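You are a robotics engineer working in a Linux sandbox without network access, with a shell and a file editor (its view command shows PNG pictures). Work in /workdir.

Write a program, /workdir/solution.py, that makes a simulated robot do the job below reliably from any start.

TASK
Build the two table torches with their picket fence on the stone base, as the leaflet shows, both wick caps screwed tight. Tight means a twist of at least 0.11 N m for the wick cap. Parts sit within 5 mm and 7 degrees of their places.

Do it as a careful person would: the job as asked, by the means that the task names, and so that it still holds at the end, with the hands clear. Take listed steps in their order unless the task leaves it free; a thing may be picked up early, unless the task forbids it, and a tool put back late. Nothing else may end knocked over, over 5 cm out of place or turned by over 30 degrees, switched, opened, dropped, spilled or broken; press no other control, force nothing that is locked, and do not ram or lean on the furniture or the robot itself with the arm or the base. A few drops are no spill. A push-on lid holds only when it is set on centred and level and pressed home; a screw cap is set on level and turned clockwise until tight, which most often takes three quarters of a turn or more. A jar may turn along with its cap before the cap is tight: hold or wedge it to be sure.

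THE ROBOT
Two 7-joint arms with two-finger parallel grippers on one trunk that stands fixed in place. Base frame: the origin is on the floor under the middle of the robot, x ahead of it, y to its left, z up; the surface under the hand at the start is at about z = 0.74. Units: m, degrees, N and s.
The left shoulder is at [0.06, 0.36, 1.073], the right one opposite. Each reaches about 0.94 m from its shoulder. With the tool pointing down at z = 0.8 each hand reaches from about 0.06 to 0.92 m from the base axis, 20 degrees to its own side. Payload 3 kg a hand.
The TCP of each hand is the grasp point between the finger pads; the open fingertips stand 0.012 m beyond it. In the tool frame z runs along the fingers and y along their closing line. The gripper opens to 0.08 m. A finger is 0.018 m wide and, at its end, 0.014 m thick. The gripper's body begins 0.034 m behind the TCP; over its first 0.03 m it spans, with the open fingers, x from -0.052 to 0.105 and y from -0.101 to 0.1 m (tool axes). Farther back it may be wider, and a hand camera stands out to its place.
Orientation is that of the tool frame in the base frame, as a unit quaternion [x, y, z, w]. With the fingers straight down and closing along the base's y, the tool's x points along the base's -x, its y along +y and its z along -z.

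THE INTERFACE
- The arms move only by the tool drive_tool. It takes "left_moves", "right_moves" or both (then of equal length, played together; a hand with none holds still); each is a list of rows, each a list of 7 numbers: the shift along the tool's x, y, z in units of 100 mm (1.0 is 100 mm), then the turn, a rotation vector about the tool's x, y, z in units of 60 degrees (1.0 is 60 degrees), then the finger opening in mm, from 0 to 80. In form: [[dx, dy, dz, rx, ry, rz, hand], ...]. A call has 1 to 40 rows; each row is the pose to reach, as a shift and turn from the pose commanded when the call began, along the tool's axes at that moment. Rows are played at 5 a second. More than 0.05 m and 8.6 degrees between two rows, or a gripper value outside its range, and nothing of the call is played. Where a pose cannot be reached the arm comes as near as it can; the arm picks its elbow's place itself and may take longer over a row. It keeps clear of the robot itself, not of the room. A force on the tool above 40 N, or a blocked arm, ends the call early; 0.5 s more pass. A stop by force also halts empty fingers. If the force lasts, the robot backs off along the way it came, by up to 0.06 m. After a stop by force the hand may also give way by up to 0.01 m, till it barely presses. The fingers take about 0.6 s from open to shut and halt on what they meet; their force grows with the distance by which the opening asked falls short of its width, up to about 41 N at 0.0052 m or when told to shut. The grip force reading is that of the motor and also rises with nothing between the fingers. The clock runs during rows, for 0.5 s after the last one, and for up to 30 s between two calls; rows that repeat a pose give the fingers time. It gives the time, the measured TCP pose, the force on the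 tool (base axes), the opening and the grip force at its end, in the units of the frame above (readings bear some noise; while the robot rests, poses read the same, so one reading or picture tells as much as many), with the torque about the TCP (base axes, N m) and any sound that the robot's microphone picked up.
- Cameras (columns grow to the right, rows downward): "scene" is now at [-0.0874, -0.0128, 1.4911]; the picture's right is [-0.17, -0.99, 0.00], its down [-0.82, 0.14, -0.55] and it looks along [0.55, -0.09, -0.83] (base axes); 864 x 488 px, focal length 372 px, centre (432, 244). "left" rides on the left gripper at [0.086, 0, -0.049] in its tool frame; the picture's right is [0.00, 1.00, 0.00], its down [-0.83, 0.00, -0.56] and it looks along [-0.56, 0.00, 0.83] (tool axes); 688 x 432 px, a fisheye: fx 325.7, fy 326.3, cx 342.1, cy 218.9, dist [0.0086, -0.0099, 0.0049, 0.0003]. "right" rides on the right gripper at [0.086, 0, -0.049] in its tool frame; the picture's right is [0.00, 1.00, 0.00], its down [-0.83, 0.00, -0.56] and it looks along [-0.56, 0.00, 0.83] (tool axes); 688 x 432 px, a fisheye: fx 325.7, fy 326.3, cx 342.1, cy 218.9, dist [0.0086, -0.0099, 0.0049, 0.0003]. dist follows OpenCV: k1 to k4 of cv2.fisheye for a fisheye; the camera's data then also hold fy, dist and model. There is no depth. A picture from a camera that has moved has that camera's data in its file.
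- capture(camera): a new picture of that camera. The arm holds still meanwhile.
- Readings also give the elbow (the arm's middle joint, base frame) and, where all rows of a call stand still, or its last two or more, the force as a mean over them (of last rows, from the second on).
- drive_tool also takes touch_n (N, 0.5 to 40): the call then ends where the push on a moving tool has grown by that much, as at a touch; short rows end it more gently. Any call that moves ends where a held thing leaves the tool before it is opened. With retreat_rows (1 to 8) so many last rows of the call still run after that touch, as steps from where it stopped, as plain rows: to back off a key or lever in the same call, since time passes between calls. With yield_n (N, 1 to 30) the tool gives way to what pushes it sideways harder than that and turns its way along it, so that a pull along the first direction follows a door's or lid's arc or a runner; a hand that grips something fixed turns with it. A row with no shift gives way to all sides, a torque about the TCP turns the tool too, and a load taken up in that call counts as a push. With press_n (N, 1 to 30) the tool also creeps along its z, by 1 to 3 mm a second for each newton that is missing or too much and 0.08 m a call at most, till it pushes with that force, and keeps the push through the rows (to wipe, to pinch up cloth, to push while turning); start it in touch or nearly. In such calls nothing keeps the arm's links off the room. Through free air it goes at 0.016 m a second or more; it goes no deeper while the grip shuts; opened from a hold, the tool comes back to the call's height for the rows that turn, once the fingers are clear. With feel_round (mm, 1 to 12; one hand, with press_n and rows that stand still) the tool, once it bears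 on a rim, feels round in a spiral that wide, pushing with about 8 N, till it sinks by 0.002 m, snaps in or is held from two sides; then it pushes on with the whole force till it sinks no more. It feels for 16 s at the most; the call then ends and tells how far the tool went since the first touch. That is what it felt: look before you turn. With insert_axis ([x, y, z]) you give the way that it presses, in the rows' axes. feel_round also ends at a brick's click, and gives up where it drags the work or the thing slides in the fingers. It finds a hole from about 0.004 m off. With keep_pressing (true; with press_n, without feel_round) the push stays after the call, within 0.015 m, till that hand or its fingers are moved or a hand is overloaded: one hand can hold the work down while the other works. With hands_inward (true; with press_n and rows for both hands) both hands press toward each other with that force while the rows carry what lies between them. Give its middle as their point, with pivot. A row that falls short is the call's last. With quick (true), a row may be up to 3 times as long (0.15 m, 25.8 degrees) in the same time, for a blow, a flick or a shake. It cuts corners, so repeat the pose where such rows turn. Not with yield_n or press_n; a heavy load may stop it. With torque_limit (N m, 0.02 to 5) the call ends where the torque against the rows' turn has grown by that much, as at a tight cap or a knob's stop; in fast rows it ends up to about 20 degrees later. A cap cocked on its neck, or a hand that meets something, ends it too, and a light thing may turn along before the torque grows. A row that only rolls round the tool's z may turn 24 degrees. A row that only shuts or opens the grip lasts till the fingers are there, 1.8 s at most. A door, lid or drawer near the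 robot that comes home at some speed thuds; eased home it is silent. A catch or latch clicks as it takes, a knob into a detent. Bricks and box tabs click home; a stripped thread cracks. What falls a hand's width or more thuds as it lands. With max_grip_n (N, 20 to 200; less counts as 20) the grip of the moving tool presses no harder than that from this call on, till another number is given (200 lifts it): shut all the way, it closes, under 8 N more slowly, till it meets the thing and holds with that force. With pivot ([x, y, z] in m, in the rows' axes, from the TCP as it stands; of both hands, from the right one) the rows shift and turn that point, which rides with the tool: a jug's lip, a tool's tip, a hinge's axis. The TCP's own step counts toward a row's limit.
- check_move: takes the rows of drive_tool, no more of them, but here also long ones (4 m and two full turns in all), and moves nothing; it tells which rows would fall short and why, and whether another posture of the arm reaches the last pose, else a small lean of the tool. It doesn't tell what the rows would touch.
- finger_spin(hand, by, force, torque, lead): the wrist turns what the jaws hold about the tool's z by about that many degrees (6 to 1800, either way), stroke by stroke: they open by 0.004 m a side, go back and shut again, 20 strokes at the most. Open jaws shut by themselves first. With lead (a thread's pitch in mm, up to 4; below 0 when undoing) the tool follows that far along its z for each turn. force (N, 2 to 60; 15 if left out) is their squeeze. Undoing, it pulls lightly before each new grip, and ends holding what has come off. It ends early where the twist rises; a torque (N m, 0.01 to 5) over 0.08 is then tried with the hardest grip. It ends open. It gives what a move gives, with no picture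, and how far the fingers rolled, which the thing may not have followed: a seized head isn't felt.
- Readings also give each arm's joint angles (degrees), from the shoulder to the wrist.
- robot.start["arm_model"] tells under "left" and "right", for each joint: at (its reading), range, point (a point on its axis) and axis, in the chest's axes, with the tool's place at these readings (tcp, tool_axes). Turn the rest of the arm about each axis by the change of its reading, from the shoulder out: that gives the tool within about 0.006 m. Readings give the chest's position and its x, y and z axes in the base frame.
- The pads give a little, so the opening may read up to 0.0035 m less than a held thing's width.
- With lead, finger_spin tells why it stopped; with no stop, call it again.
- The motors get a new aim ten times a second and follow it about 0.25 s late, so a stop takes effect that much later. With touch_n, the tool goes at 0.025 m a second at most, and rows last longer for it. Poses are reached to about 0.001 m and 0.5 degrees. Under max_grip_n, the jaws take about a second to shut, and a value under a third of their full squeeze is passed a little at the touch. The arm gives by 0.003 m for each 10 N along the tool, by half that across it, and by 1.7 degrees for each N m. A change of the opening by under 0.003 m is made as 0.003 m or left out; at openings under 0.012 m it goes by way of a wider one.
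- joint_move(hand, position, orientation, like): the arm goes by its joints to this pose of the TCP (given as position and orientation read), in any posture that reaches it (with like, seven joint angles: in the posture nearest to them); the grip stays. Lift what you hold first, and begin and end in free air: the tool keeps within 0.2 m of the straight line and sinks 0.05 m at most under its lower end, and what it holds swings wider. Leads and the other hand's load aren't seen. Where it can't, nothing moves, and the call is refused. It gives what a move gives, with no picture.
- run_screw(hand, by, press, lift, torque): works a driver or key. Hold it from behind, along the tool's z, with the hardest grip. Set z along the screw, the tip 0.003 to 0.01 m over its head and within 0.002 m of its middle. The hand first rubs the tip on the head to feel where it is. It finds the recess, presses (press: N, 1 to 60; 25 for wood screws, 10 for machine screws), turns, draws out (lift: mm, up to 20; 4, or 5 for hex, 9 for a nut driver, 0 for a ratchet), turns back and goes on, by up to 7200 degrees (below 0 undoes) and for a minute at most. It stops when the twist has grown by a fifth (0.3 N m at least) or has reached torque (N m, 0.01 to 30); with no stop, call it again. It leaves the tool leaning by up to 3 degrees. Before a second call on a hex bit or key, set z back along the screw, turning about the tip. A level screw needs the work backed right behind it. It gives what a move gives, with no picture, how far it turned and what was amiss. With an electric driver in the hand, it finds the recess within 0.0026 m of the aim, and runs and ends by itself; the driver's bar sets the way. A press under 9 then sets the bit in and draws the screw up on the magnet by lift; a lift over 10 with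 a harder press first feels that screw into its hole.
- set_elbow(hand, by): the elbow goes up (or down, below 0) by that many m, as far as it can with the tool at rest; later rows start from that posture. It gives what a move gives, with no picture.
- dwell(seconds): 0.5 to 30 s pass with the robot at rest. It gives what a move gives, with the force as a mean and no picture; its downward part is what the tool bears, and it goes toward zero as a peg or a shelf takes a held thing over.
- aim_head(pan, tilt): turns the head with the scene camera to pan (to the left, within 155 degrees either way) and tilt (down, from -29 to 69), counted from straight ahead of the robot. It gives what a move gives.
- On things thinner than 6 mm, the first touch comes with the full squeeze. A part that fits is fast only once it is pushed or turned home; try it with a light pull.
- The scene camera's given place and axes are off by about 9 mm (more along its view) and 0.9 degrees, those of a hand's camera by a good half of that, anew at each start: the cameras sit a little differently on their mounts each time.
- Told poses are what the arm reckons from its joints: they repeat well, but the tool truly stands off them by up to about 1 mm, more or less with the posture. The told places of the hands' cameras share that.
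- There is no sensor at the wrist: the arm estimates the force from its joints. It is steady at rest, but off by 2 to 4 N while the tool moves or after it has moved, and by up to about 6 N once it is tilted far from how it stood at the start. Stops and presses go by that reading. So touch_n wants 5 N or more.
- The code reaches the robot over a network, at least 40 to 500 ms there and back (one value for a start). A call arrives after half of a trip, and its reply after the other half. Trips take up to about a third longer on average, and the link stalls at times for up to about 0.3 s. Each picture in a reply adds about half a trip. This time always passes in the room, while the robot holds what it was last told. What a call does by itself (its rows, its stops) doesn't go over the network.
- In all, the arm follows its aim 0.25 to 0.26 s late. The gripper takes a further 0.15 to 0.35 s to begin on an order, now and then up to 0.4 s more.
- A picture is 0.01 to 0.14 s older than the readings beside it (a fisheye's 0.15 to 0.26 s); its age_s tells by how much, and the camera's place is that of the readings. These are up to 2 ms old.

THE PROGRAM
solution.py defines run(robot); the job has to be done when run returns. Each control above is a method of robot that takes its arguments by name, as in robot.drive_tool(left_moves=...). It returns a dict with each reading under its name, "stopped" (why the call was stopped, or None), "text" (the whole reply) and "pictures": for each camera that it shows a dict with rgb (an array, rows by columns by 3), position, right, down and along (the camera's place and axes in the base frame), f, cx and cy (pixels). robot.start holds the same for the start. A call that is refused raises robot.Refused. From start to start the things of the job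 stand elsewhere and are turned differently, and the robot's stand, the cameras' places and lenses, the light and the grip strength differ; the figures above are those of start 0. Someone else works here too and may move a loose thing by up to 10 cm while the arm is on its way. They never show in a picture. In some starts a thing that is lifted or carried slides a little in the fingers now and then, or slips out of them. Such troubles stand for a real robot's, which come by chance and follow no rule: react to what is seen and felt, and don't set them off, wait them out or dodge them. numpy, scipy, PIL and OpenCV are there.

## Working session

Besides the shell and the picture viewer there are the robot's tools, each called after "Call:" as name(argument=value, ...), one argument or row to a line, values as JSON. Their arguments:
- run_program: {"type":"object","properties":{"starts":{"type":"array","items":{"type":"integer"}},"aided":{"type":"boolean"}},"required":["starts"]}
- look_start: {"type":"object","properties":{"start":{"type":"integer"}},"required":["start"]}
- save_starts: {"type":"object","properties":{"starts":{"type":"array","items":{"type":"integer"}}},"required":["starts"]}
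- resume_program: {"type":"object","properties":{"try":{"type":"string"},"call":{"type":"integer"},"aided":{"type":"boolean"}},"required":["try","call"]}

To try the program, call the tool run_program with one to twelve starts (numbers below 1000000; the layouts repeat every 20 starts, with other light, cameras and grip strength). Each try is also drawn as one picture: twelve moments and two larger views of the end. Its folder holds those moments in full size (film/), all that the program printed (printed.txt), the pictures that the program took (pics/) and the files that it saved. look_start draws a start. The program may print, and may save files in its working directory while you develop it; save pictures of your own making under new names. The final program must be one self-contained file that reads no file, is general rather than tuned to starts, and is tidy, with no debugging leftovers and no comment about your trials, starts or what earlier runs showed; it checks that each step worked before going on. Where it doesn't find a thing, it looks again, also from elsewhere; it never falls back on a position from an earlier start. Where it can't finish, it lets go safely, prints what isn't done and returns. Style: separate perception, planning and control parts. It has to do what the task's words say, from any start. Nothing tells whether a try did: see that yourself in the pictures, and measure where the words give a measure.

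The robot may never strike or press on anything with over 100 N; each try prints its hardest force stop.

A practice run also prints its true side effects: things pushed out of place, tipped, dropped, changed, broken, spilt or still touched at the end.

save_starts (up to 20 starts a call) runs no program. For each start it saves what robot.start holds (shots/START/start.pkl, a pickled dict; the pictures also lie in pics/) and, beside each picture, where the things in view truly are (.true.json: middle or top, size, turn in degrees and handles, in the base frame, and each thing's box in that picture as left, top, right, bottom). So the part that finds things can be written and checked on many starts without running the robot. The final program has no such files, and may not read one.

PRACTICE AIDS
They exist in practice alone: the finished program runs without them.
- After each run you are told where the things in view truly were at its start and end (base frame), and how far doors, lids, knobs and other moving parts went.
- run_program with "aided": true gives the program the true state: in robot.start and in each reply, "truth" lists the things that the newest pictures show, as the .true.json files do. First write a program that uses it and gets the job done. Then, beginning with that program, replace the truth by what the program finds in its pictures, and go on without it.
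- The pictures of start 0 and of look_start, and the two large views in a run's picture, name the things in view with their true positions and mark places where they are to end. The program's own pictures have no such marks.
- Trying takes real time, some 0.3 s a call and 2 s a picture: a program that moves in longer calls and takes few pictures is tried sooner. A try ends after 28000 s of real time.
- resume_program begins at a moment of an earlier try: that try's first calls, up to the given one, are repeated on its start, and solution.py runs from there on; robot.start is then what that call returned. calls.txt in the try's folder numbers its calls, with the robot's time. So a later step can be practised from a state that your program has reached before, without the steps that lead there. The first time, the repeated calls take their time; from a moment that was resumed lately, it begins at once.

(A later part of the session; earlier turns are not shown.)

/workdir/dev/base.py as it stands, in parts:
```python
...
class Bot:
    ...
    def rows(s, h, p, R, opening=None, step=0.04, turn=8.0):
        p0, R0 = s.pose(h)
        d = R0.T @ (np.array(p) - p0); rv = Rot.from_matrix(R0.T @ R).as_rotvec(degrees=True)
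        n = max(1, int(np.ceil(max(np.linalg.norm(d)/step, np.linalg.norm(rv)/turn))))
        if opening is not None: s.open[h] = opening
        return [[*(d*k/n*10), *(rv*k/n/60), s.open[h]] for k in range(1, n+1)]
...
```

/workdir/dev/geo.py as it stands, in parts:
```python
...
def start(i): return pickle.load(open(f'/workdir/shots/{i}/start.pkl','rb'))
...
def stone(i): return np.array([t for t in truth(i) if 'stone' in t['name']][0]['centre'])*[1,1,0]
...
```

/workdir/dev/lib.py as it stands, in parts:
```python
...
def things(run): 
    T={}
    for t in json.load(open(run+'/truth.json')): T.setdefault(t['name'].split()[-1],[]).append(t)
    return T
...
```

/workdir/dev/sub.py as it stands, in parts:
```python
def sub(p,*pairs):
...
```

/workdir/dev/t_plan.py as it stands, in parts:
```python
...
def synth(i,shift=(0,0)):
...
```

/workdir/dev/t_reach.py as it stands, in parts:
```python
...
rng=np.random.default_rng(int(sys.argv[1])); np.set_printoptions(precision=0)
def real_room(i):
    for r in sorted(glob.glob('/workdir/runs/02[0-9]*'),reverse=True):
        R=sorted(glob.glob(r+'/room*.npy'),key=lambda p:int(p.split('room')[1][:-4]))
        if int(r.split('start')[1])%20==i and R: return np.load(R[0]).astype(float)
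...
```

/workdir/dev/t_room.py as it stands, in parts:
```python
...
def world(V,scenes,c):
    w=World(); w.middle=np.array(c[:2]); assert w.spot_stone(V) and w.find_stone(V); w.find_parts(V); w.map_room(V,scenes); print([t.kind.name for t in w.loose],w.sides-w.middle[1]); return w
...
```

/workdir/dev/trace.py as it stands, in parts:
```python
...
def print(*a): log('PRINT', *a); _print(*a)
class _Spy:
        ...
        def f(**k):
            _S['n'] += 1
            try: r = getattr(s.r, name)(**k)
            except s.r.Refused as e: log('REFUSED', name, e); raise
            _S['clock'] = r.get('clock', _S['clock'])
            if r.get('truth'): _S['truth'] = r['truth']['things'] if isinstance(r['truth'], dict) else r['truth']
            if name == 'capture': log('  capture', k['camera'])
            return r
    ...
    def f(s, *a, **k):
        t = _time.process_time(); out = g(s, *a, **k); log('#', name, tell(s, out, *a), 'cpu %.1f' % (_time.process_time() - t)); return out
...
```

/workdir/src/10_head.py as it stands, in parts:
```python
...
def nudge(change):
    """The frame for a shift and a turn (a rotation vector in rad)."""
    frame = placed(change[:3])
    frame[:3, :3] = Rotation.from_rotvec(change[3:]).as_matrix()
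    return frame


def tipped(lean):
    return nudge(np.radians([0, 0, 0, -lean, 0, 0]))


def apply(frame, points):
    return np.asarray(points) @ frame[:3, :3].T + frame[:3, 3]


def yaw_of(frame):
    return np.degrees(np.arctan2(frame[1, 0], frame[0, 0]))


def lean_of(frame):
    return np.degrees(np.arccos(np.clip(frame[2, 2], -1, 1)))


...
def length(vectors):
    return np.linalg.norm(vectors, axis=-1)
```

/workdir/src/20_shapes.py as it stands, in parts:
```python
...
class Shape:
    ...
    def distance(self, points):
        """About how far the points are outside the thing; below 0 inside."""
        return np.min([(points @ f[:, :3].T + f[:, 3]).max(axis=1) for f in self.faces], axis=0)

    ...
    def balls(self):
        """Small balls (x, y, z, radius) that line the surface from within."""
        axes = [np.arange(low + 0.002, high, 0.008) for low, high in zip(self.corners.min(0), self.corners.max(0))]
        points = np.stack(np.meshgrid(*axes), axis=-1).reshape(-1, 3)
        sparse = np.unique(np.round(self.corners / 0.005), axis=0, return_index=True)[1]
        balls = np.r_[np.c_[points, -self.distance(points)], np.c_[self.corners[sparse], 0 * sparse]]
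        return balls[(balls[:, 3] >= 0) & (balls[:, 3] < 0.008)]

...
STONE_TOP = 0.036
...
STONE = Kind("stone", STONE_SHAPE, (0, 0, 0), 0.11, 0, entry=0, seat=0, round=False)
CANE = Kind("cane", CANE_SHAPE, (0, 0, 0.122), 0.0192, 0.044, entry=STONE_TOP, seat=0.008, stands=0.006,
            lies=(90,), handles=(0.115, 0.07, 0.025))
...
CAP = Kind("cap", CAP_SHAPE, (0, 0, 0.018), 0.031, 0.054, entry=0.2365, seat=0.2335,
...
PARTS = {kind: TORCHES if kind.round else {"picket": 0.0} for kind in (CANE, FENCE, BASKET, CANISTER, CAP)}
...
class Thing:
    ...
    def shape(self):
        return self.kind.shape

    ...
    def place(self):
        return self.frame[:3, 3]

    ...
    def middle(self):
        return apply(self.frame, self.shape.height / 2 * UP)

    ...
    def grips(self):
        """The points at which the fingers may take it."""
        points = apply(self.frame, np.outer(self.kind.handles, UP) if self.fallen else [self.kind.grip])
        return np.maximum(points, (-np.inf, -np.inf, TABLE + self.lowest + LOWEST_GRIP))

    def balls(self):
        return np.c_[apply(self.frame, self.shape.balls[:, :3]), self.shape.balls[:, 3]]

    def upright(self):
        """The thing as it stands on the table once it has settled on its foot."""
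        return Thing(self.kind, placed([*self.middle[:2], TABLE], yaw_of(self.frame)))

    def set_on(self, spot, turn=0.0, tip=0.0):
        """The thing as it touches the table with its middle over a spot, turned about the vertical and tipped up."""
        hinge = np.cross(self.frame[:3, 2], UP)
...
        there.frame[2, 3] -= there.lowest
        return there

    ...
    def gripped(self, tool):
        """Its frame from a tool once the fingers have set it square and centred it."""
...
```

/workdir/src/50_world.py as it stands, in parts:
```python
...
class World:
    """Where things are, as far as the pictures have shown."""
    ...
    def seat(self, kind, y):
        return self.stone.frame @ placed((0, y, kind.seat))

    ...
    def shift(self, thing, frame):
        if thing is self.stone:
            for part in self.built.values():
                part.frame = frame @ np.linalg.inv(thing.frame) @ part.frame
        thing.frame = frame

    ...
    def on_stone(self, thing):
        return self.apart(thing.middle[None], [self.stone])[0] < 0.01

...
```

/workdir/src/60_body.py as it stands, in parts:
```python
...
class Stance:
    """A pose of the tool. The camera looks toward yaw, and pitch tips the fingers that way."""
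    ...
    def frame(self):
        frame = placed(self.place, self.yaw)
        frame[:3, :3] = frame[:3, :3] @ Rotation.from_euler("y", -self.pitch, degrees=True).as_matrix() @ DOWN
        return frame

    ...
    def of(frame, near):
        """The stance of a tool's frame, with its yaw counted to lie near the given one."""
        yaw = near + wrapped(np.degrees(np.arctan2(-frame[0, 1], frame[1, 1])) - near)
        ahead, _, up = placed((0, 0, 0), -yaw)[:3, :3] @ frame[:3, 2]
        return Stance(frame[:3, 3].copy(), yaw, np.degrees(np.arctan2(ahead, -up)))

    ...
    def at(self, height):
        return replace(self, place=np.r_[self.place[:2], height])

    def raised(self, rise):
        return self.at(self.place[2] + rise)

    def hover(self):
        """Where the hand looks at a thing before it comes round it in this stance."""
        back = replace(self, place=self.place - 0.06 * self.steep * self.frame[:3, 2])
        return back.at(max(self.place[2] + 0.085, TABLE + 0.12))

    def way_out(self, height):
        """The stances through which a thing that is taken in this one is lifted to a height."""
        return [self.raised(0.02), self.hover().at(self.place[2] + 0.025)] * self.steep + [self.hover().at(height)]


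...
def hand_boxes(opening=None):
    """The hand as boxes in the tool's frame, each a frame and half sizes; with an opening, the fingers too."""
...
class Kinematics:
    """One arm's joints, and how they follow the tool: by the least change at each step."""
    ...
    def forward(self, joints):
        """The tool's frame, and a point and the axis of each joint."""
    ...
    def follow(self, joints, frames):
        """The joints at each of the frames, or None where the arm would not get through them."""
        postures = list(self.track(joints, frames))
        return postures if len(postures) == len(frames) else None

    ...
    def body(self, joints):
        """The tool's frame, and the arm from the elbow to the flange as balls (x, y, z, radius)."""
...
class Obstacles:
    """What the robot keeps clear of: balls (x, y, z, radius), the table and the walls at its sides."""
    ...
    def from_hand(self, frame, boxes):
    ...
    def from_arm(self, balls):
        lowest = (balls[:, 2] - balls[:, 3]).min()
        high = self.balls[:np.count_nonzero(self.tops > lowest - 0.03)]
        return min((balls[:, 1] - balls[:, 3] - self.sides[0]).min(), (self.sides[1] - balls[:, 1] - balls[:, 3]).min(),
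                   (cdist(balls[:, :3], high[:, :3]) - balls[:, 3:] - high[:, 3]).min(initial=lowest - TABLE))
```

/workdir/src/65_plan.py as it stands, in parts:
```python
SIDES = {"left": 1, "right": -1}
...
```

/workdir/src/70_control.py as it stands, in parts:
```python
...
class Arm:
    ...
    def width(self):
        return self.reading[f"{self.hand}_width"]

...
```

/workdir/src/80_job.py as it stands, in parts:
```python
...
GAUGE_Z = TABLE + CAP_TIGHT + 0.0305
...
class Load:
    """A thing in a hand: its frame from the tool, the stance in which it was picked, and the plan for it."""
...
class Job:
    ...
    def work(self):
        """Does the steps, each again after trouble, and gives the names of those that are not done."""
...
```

```bash
cd /workdir/dev; python3 - <<'EOF'
from sub import sub
sub('src/60_body.py',
("""        return [self.raised(0.02), self.hover().at(self.place[2] + 0.025)] * self.steep + [self.hover().at(height)]
""","""        backward = [self.raised(0.02), self.hover().at(self.place[2] + 0.025)] if self.steep else []
        return [*backward, self.hover().at(height)]
"""))
EOF
cat > fake.py <<'EOF'
# fake.py pdrop layouts... : the whole job on a kinematic stand-in with perfect sight (smoke test)
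import sys; P=float(sys.argv[1]); sys.argv[1]=str(int(P*100))
from t_reach import *
import lib
class Fake:
    class Refused(Exception): pass
    def __init__(s,i):
        s.start=start(i); s.w,_=synth(i); r=real_room(i); s.room=s.w.room if r is None else r; s.things=[s.w.stone]+s.w.loose
        s.K={h:Kinematics(s.start,h) for h in SIDES}; s.q={h:np.array(s.start[h+'_joint angles'],float) for h in SIDES}; s.width=dict(left=.08,right=.08); s.held={}; s.n=0; s.spins=0; s.fuse=None; s.worst=1
    def tool(s,h): return s.K[h].forward(s.q[h])[0]
    def read(s,stopped=None,text=''):
        s.n+=1; r=dict(stopped=stopped,text=text)
        for h in SIDES: F=s.tool(h); r.update({h+'_position':F[:3,3],h+'_orientation':Rotation.from_matrix(F[:3,:3]).as_quat().tolist(),h+'_joint angles':s.q[h].tolist(),h+'_width':s.width[h]})
        return r
    def capture(s,camera): return dict(pictures={camera:s.start['pictures'][camera]})
    def aim_head(s,**k): pass
    def set_elbow(s,**k): print('   set_elbow'); return s.read()
    def joint_move(s,hand,position,orientation,like): s.q[hand]=np.array(like); return s.read()
    def finger_spin(s,hand,**k): s.spins+=1; s.width[hand]=.04; return s.read(text='twist at the wrist rose'*(s.spins%3==0))
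    def settle(s,th):
        if th.lowest>.002 and not any(length(th.place-s.w.seat(th.kind,y)[:3,3])<.006 for y in PARTS[th.kind].values()) and not (th.kind is CANE and th.lowest<.008):
            if not 60<lean_of(th.frame)<170: th.frame=th.upright().frame
    def drop(s,h):
        th,_=s.held.pop(h); k=th.kind; lean=0 if not k.lies or rng.random()<.4 else rng.choice(k.lies); c=s.w.stone.place; O=[o for o in s.things if o is not th]
        for n in range(999):
            t=Thing(k,tipped(lean)).set_on(th.middle[:2]+rng.normal(size=2)*(.03+n*.0005),rng.uniform(-180,180) if k.round else yaw_of(th.frame)); t.frame[2,3]+=STONE_TOP*s.w.on_stone(t); B=t.balls()
            if (not s.w.on_stone(t) or np.abs((t.middle-c)[:2]/[.05,.115]).max()<1) and min(o.shape.distance(apply(np.linalg.inv(o.frame),B[:,:3]+[0,0,.001])).min() for o in O)>0 and cdist(B[:,:2],s.room[s.room[:,2]<.8,:2]).min()>.003 and t.middle[0]>c[0]-.18: break
        th.frame=t.frame; print('   DROP',k.name,'l%d'%lean,(th.middle-c)*100)
    def drive_tool(s,left_moves=None,right_moves=None,touch_n=None,max_grip_n=None):
        h='left' if left_moves else 'right'; rows=np.array(left_moves or right_moves); F0=last=s.tool(h); assert len(rows)<=40 and (rows[:,6]>=0).all() and (rows[:,6]<=80).all()
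        for r in rows:
            F=F0@nudge(np.r_[r[:3]/10,r[3:6]*np.pi/3]); d=np.linalg.inv(last)@F; last=F
            assert length(d[:3,3])<.05 and Rotation.from_matrix(d[:3,:3]).magnitude()<np.radians(8.6)
            q=s.K[h].follow(s.q[h],[F])
            if q is None: print('   IK FAIL',h,(F[:3,3]-s.w.stone.place)*100,s.q[h]); continue
            s.q[h]=q[0]; T=s.tool(h); o=r[6]/1000
            if s.job.planner and s.job.world.room is not None:
                ob=Obstacles(np.concatenate([np.c_[s.room[:,:3],s.room[:,3]]]+[t.balls() for t in s.things if t is not s.held.get(h,[0])[0] and length(t.middle-T[:3,3])<.35]),s.w.sides)
                g=min(ob.from_hand(T,hand_boxes()),ob.from_arm(s.K[h].body(q[0])[1]))
                if g<=0.0005 and s.worst>0.0005: print('   HIT',h,'%.0f'%(g*1000),(T[:3,3]-s.w.stone.place)*100,'pitch %.0f'%Stance.of(T,0).pitch,[f.name for f in __import__('traceback').extract_stack()[-7:-2]])
                s.worst=g
            if h in s.held:
                th,g=s.held[h]; th.frame=T@g
                if o>s.width[h]: del s.held[h]; s.settle(th)
                elif s.fuse is not None and (s.fuse:=s.fuse-1) if False else False: pass
            if h not in s.held:
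                near=[t for t in s.things[1:] if length(t.grips()-T[:3,3]).min()<.012 and o<t.kind.width]
                s.width[h]=near[0].kind.width if near else o
                if near and s.job.screwing and near[0].kind is CAP and T[2,3]>GAUGE_Z-.003: s.width[h]=o
                elif near and not s.job.screwing: s.held[h]=near[0],near[0].gripped(T); s.fuse=rng.integers(8,35) if rng.random()<P else None
            elif s.fuse is not None:
                s.fuse-=1
                if s.fuse<0: s.fuse=None; s.drop(h); s.width[h]=o; return s.read('the held thing left the tool')
        return s.read()
EOF
sed -i '/if False else False/d' fake.py; cat >> fake.py <<'EOF'
def rate(w,th,views,slacks):
    t=min((t for t in R.things if t.kind is th.kind),key=lambda t:length(t.middle-th.middle))
    if length(t.middle-th.middle)>.02 or t in [h[0] for h in R.held.values()]: return 0
    w.shift(th,t.frame.copy()); return .9
def spot(w,v): w.stone=w.stone or Thing(STONE,R.w.stone.frame.copy()); return True
def parts(w,v): w.loose=[Thing(t.kind,t.frame.copy()) for t in R.things[1:] if all(b.kind is not t.kind or length(b.middle-t.middle)>.02 for b in w.built.values())]
def room(w,*a): w.room,w.table,w.sides=R.room,R.w.table,R.w.sides
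def held(l,v): l.grip=R.held[l.arm.hand][1]; return True
World.rate,World.spot_stone,World.find_parts,World.map_room,World.calibrate,Load.measure=rate,spot,parts,room,lambda *a:np.zeros(6),held
_t=Job.tighten
def tighten(j,y):
    j.screwing=True
    try: _t(j,y)
    finally: j.screwing=False
Job.tighten=tighten; Job.screwing=False
for i in map(int,sys.argv[2:]):
    R=Fake(i); R.job=Job(R); t0=time.time(); print('layout',i); left=R.job.work(); print('  ->',left[:1] or 'DONE',R.n,'calls %.0fs'%(time.time()-t0),flush=True)
EOF
(timeout 500 python3 fake.py 0.3 0 1 3 > /tmp/a1.txt 2>&1 &); timeout 500 python3 fake.py 0.31 10 13 18 2>&1 | uniq -c | cut -c5-190 | tail -50; sleep 20; uniq -c /tmp/a1.txt | cut -c5-190 | tail -50
```

```text
  2    IK FAIL right [ -4. -13.  13.] [-34.  91.  56. 146. 128. 137.  86.]
  2    IK FAIL right [ -4. -13.  12.] [-34.  91.  56. 146. 128. 137.  86.]
  2    IK FAIL right [ -4. -13.  11.] [-34.  91.  56. 146. 128. 137.  86.]
  2    IK FAIL right [ -4. -13.  10.] [-34.  91.  56. 146. 128. 137.  86.]
  2    IK FAIL right [ -4. -13.   9.] [-34.  91.  56. 146. 128. 137.  86.]
  2    IK FAIL right [ -4. -13.   8.] [-34.  91.  56. 146. 128. 137.  86.]
  2    IK FAIL right [ -4. -13.   7.] [-34.  91.  56. 146. 128. 137.  86.]
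  2    IK FAIL right [ -4. -13.   6.] [-34.  91.  56. 146. 128. 137.  86.]
  2    IK FAIL right [ -4. -13.   5.] [-34.  91.  56. 146. 128. 137.  86.]
  2    IK FAIL right [ -4. -13.   4.] [-34.  91.  56. 146. 128. 137.  86.]
  2    IK FAIL right [ -4. -13.   3.] [-34.  91.  56. 146. 128. 137.  86.]
  1   -> ['fit the right cane'] 219 calls 75s
  1 layout 13
  1    DROP cane l90 [ 2. -5.  5.]
  1 Trying to fit the right cane: the held thing left the tool.
  1    HIT right 0 [-11. -42.  11.] pitch 12 ['work', 'fit', 'pick', 'feel', 'drive']
  1    DROP cane l90 [ -9. -41.   1.]
  1 Trying to fit the right cane: the held thing left the tool.
  1    set_elbow
  1    HIT right -12 [ -0. -35.  34.] pitch -0 ['withdraw', 'go_park', 'fly', 'move', 'drive']
  1    DROP cane l0 [  3. -13.   7.]
  1 Trying to fit the right cane: the held thing left the tool.
  1    DROP cane l90 [ 3. -5.  5.]
  1 Trying to fit the right cane: the held thing left the tool.
  1    IK FAIL right [-12. -42.  21.] [-20. -22.  19. 166.  18.  24. -17.]
  2    IK FAIL right [-12. -42.  20.] [-20. -22.  19. 166.  18.  24. -17.]
  2    IK FAIL right [-12. -42.  19.] [-20. -22.  19. 166.  18.  24. -17.]
  2    IK FAIL right [-12. -42.  18.] [-20. -22.  19. 166.  18.  24. -17.]
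  2    IK FAIL right [-12. -42.  17.] [-20. -22.  19. 166.  18.  24. -17.]
  2    IK FAIL right [-12. -42.  16.] [-20. -22.  19. 166.  18.  24. -17.]
  2    IK FAIL right [-12. -42.  15.] [-20. -22.  19. 166.  18.  24. -17.]
  2    IK FAIL right [-12. -42.  14.] [-20. -22.  19. 166.  18.  24. -17.]
  1    IK FAIL right [-12. -42.  13.] [-20. -22.  19. 166.  18.  24. -17.]
  1    IK FAIL right [-11. -42.  13.] [-20. -22.  19. 166.  18.  24. -17.]
  4    IK FAIL right [-11. -42.  12.] [-20. -22.  19. 166.  18.  24. -17.]
  1 Trying to fit the right cane: the right arm fell short.
  1    DROP cane l90 [  0. -10.   5.]
  1 Trying to fit the right cane: the held thing left the tool.
  1   -> DONE 385 calls 98s
  1 layout 18
  1    DROP canister l90 [-14. -21.   2.]
  1 Trying to fit the left canister: the held thing left the tool.
  1    DROP cap l123 [-12. -14.   1.]
  1 Trying to fit the left cap: the held thing left the tool.
  1    DROP cap l0 [ 8. 11.  2.]
  1 Trying to fit the left cap: the held thing left the tool.
  1    DROP cap l123 [-14. -17.   1.]
  1 Trying to fit the left cap: the held thing left the tool.
  8 Trying to fit the right cap: there is no clear way for the cap.
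  1   -> ['fit the right cap'] 367 calls 38s
  1 layout 0
  1    DROP cane l0 [-1.  8. 11.]
  1 Trying to fit the left cane: the held thing left the tool.
  1    DROP cane l0 [ 0. 10. 11.]
  1 Trying to fit the right cane: the held thing left the tool.
  1   -> DONE 246 calls 31s
  1 layout 1
  1    DROP cane l0 [-2.  5. 11.]
  1 Trying to fit the left cane: the held thing left the tool.
  1    DROP fence l0 [-17.   0.   4.]
  1 Trying to fit the picket fence: the held thing left the tool.
  1    IK FAIL right [-14. -21.  14.] [-31. -71.  87. 166.  83.  72. 104.]
  1   -> DONE 243 calls 31s
  1 layout 3
  1   -> DONE 206 calls 28s
```

```bash
cd /workdir && wc -l src/*.py && cat build.sh && cat src/10_head.py src/20_shapes.py
```

```text
   68 src/10_head.py
  237 src/20_shapes.py
   97 src/30_view.py
  117 src/35_fit.py
   86 src/40_search.py
  197 src/50_world.py
  192 src/60_body.py
  308 src/65_plan.py
  161 src/70_control.py
  393 src/80_job.py
 1856 total
#!/bin/bash
cd /workdir; if [ "$1" = final ]; then cat src/*.py > solution.py; else cat src/*.py dev/trace.py "$@" > solution.py; fi; python3 -m py_compile solution.py && wc -l solution.py
"""Builds the two table torches and their picket fence on the stone base.

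The steps follow the leaflet: canes into the stone, fence over the canes, baskets on the
canes, canisters into the baskets, wick caps on and tight. Lengths are in m, angles in
degrees. The parts of this file: shapes, perception, planning, control, the job.
"""
from collections import Counter
from contextlib import suppress
from dataclasses import dataclass, replace
from functools import cache, cached_property, partial
from itertools import product

import cv2
import numpy as np
from scipy.ndimage import binary_erosion, binary_opening
from scipy.spatial import ConvexHull, KDTree
from scipy.spatial.distance import cdist
from scipy.spatial.transform import Rotation

cv2.setNumThreads(1)

TABLE = 0.74
UP = np.array([0.0, 0.0, 1.0])


class Trouble(Exception):
    """A step did not work."""


def placed(position, yaw=0.0):
    """The upright frame at a position, as a 4 x 4 matrix."""
    frame = np.eye(4)
    frame[:3, :3] = Rotation.from_euler("z", yaw, degrees=True).as_matrix()
    frame[:3, 3] = position
    return frame


def nudge(change):
    """The frame for a shift and a turn (a rotation vector in rad)."""
    frame = placed(change[:3])
    frame[:3, :3] = Rotation.from_rotvec(change[3:]).as_matrix()
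    return frame


def tipped(lean):
    return nudge(np.radians([0, 0, 0, -lean, 0, 0]))


def apply(frame, points):
    return np.asarray(points) @ frame[:3, :3].T + frame[:3, 3]


def yaw_of(frame):
    return np.degrees(np.arctan2(frame[1, 0], frame[0, 0]))


def lean_of(frame):
    return np.degrees(np.arccos(np.clip(frame[2, 2], -1, 1)))


def wrapped(angle):
    return (angle + 180) % 360 - 180


def length(vectors):
    return np.linalg.norm(vectors, axis=-1)


# ======================================================================== shapes


def ring(radius, z, x=0.0, y=0.0, count=40):
    turn = np.linspace(0, 2 * np.pi, count, endpoint=False)
    return np.c_[x + radius * np.cos(turn), y + radius * np.sin(turn), np.full(count, z)]


def lathe(*profile):
    """A convex round body from (radius, height) pairs."""
    return np.concatenate([ring(radius, z) for radius, z in profile])


def block(xs, ys, zs):
    return np.array([(x, y, z) for x in xs for y in ys for z in zs], float)


def trace(corners, spacing):
    """Evenly spaced points and their directions along a closed line."""
    steps = np.roll(corners, -1, axis=0) - corners
    sizes = length(steps)
    ends = np.cumsum(sizes)
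    at = np.arange(spacing / 2, ends[-1], spacing)
    i = np.searchsorted(ends, at)
    directions = steps[i] / sizes[i, None]
    return corners[i] + directions * (at - ends[i] + sizes[i])[:, None], directions


class Shape:
    """A thing as convex pieces, and further edges that show on it. Its origin is under its foot."""

    def __init__(self, colour, pieces, edges=(), spacing=0.002):
        self.colour, self.pieces, self.edges, self.spacing = colour, pieces, list(edges), spacing
        self.faces = [np.unique(ConvexHull(piece).equations.round(7), axis=0) for piece in pieces]
        self.corners = np.concatenate(pieces)
        self.height = self.corners[:, 2].max()

    def moved(self, frame):
        return Shape(self.colour, [apply(frame, piece) for piece in self.pieces],
                     [apply(frame, edge) for edge in self.edges], self.spacing)

    def distance(self, points):
        """About how far the points are outside the thing; below 0 inside."""
        return np.min([(points @ f[:, :3].T + f[:, 3]).max(axis=1) for f in self.faces], axis=0)

    @cached_property
    def balls(self):
        """Small balls (x, y, z, radius) that line the surface from within."""
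        axes = [np.arange(low + 0.002, high, 0.008) for low, high in zip(self.corners.min(0), self.corners.max(0))]
        points = np.stack(np.meshgrid(*axes), axis=-1).reshape(-1, 3)
        sparse = np.unique(np.round(self.corners / 0.005), axis=0, return_index=True)[1]
        balls = np.r_[np.c_[points, -self.distance(points)], np.c_[self.corners[sparse], 0 * sparse]]
        return balls[(balls[:, 3] >= 0) & (balls[:, 3] < 0.008)]

    def hides(self, eye, points, skin=0.0004):
        """Which of the points lie behind the thing as seen from the eye."""
        hidden = np.zeros(len(points), bool)
        for faces in self.faces:
            rate = (points - eye) @ faces[:, :3].T
            reach = -(faces[:, :3] @ eye + faces[:, 3] + skin) / np.where(rate == 0, 1e-12, rate)
            enters = np.where(rate < 0, reach, 0).max(axis=1)
            leaves = np.where(rate >= 0, reach, 1).min(axis=1)
            hidden |= enters < np.minimum(leaves, 1)
        return hidden

    def outline(self, eye):
        """Points and directions of the edges that can be seen from the eye."""
        along = self.corners.mean(axis=0) - eye
        axes = np.linalg.svd(along[None])[2]
        lines = list(self.edges)
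        for piece in self.pieces:
            seen = (piece - eye) @ axes.T
            flat = (seen[:, 1:] / seen[:, :1]).astype(np.float32)
            lines.append(piece[cv2.convexHull(flat, returnPoints=False)[:, 0]])
        traces = [trace(line, self.spacing) for line in lines]
        points, directions = (np.concatenate(part) for part in zip(*traces))
        shown = ~self.hides(eye, points)
        return points[shown], directions[shown]


HOLE_Y = 0.07
STONE_TOP = 0.036
STONE_SHAPE = Shape(
    "sand", [block((-0.055, 0.055), (-0.12, 0.12), (0, STONE_TOP))],
    [block((-0.055, 0.055), (-0.12, 0.12), (STONE_TOP,))[[0, 1, 3, 2]]]
    + [ring(0.0106, STONE_TOP, y=y) for y in (-HOLE_Y, HOLE_Y)], spacing=0.003)


CANE_SHAPE = Shape("bamboo", [lathe((0.0083, 0), (0.01, 0.0037), (0.01, 0.1363), (0.0083, 0.14))])

# What a cane stands in, be it its holder or the stone.
SOCKET_SHAPE = Shape("sand", [lathe((0.018, -0.006), (0.018, 0.026))])

WALL_X = -0.019
PLATE_TOP = 0.008
PICKET = ((0.009, 0), (0.009, 0.0634), (0.0059, 0.072), (0, 0.0785))
FENCE_SHAPE = Shape(
    "white",
    [block((WALL_X, 0.019), (-0.095, 0.095), (0, PLATE_TOP)),
     block((WALL_X, -0.0147), (-0.095, 0.095), (0.0465, 0.0558))]
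    + [np.concatenate([block((-0.023, WALL_X), (y - half, y + half), (z,)) for half, z in PICKET])
       for y in 0.028 * np.arange(-3, 4)],
    [ring(0.0112, PLATE_TOP, y=y) for y in (-HOLE_Y, HOLE_Y)], spacing=0.003)

BASKET_SHAPE = Shape(
    "wicker",
    [lathe((0.0149, 0), (0.0149, 0.02)), lathe((0.016, 0.011), (0.016, 0.018)),
     lathe((0.0158, 0.0207), (0.026, 0.0455), (0.0262, 0.0815), (0.0234, 0.088))],
    [ring(0.022, 0.088)])

CANISTER_SHAPE = Shape(
    "black",
    [lathe((0.0196, 0), (0.021, 0.0019), (0.021, 0.0528), (0.0196, 0.055)),
     lathe((0.0126, 0.05), (0.0126, 0.0622), (0.0114, 0.065))])

CAP_SHAPE = Shape(
    "copper",
    [lathe((0.0151, 0), (0.016, 0.0005), (0.016, 0.0135), (0.014, 0.015)),
     lathe((0.0046, 0.0192), (0.0051, 0.0304), (0.0035, 0.033))],
    [ring(0.0153, 0.0142)], spacing=0.0015)

# A finger's pad, tip, shank and root as seen along the tool's x: y from its inner face, and z.
FINGER = (((0.0002, 0.0089), (0.009, 0.0089), (0.009, -0.0063), (0.0002, -0.0063)),
          ((0.009, 0.0089), (0.014, 0.0089), (0.014, -0.0063), (0.009, -0.0063)),
          ((0.008, -0.0066), (0.0155, -0.0066), (0.026, -0.0225), (0.0183, -0.0225)),
          ((0.013, -0.0235), (0.026, -0.0235), (0.026, -0.036), (0.013, -0.036)))


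@cache
def fingers_shape(opening):
    """Both fingers, in the tool's frame."""
    return Shape("black", [np.array([(x, side * (opening / 2 + y), z) for x in (-0.0088, 0.0088) for y, z in piece])
                           for side in (-1, 1) for piece in FINGER])


@dataclass(frozen=True)
class Kind:
    """A kind of part and how it is handled. Heights count from the table."""
    name: str
    shape: Shape
    grip: tuple             # where the fingers take it, in its own frame
    width: float            # between the fingers
    opening: float          # of the fingers round it
    entry: float            # the height at which it begins to go onto its seat
    seat: float
    stands: float = 0.0     # the height of its foot where it is laid out
    round: bool = True
    lies: tuple = ()        # the leans at which it rests when it has fallen over
    handles: tuple = ()     # how far from its foot the fingers may take it then
    most_tip: float = 90.0  # how far the hand turns it up to stand it; 0 if it goes straight to its seat


STONE = Kind("stone", STONE_SHAPE, (0, 0, 0), 0.11, 0, entry=0, seat=0, round=False)
CANE = Kind("cane", CANE_SHAPE, (0, 0, 0.122), 0.0192, 0.044, entry=STONE_TOP, seat=0.008, stands=0.006,
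            lies=(90,), handles=(0.115, 0.07, 0.025))
FENCE = Kind("fence", FENCE_SHAPE, (-0.021, 0, 0.07), 0.0036, 0.03, entry=0.148, seat=STONE_TOP, round=False)
BASKET = Kind("basket", BASKET_SHAPE, (0, 0, 0.070), 0.052, 0.075, entry=0.148, seat=0.126,
              lies=(76, 90), handles=(0.068, 0.01))
CANISTER = Kind("canister", CANISTER_SHAPE, (0, 0, 0.054), 0.0406, 0.064, entry=0.214, seat=0.1715,
                lies=(90,), handles=(0.043, 0.0325), most_tip=85)
CAP = Kind("cap", CAP_SHAPE, (0, 0, 0.018), 0.031, 0.054, entry=0.2365, seat=0.2335,
           lies=(90, 123), handles=(0.011,), most_tip=0)
TORCHES = {"left": HOLE_Y, "right": -HOLE_Y}
# The parts in the leaflet's order, with their seats along the stone.
PARTS = {kind: TORCHES if kind.round else {"picket": 0.0} for kind in (CANE, FENCE, BASKET, CANISTER, CAP)}
GOES_ON = {FENCE: CANE, BASKET: CANE, CANISTER: BASKET, CAP: CANISTER}
CAP_TIGHT = 0.2265
LOWEST_GRIP = 0.018


@dataclass(eq=False)
class Thing:
    kind: Kind
    frame: np.ndarray

    @property
    def shape(self):
        return self.kind.shape

    @property
    def place(self):
        return self.frame[:3, 3]

    @property
    def middle(self):
        return apply(self.frame, self.shape.height / 2 * UP)

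    @property
    def lowest(self):
        """The height of its lowest point over the table."""
        return apply(self.frame, self.shape.corners)[:, 2].min() - TABLE

    @property
    def fallen(self):
        return self.kind.round and lean_of(self.frame) > 8

    @property
    def heading(self):
        """The way its foot points if it has fallen; else the way its x points, if that matters."""
        if self.fallen:
            return np.degrees(np.arctan2(-self.frame[1, 2], -self.frame[0, 2]))
        return 0.0 if self.kind.round else yaw_of(self.frame)

    def grips(self):
        """The points at which the fingers may take it."""
        points = apply(self.frame, np.outer(self.kind.handles, UP) if self.fallen else [self.kind.grip])
        return np.maximum(points, (-np.inf, -np.inf, TABLE + self.lowest + LOWEST_GRIP))

    def balls(self):
        return np.c_[apply(self.frame, self.shape.balls[:, :3]), self.shape.balls[:, 3]]

    def upright(self):
        """The thing as it stands on the table once it has settled on its foot."""
        return Thing(self.kind, placed([*self.middle[:2], TABLE], yaw_of(self.frame)))

    def set_on(self, spot, turn=0.0, tip=0.0):
        """The thing as it touches the table with its middle over a spot, turned about the vertical and tipped up."""
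        hinge = np.cross(self.frame[:3, 2], UP)
        tilt = nudge(np.r_[0, 0, 0, np.radians(tip) * hinge / max(length(hinge), 1e-9)])
        there = Thing(self.kind, placed([*spot[:2], TABLE], turn) @ tilt @ placed(-self.middle) @ self.frame)
        there.frame[2, 3] -= there.lowest
        return there

    def span(self, tool):
        """How far a tool's fingers have to be apart to pass on both sides of it."""
        balls = Thing(self.kind, np.linalg.inv(tool) @ self.frame).balls()
        between = balls[np.abs(balls[:, 0]) - balls[:, 3] < 0.012]
        return 2 * (np.abs(between[:, 1]) + between[:, 3]).max(initial=0)

    def gripped(self, tool):
        """Its frame from a tool once the fingers have set it square and centred it."""
        frame = np.linalg.inv(tool) @ self.frame
        axis = frame[:3, 2]
        if abs(axis[1]) < 0.7:
            frame = nudge(np.r_[0, 0, 0, Rotation.align_vectors(axis * (1, 0, 1), axis)[0].as_rotvec()]) @ frame
            frame[1, 3] -= apply(frame, self.kind.grip)[1]
        return frame
```

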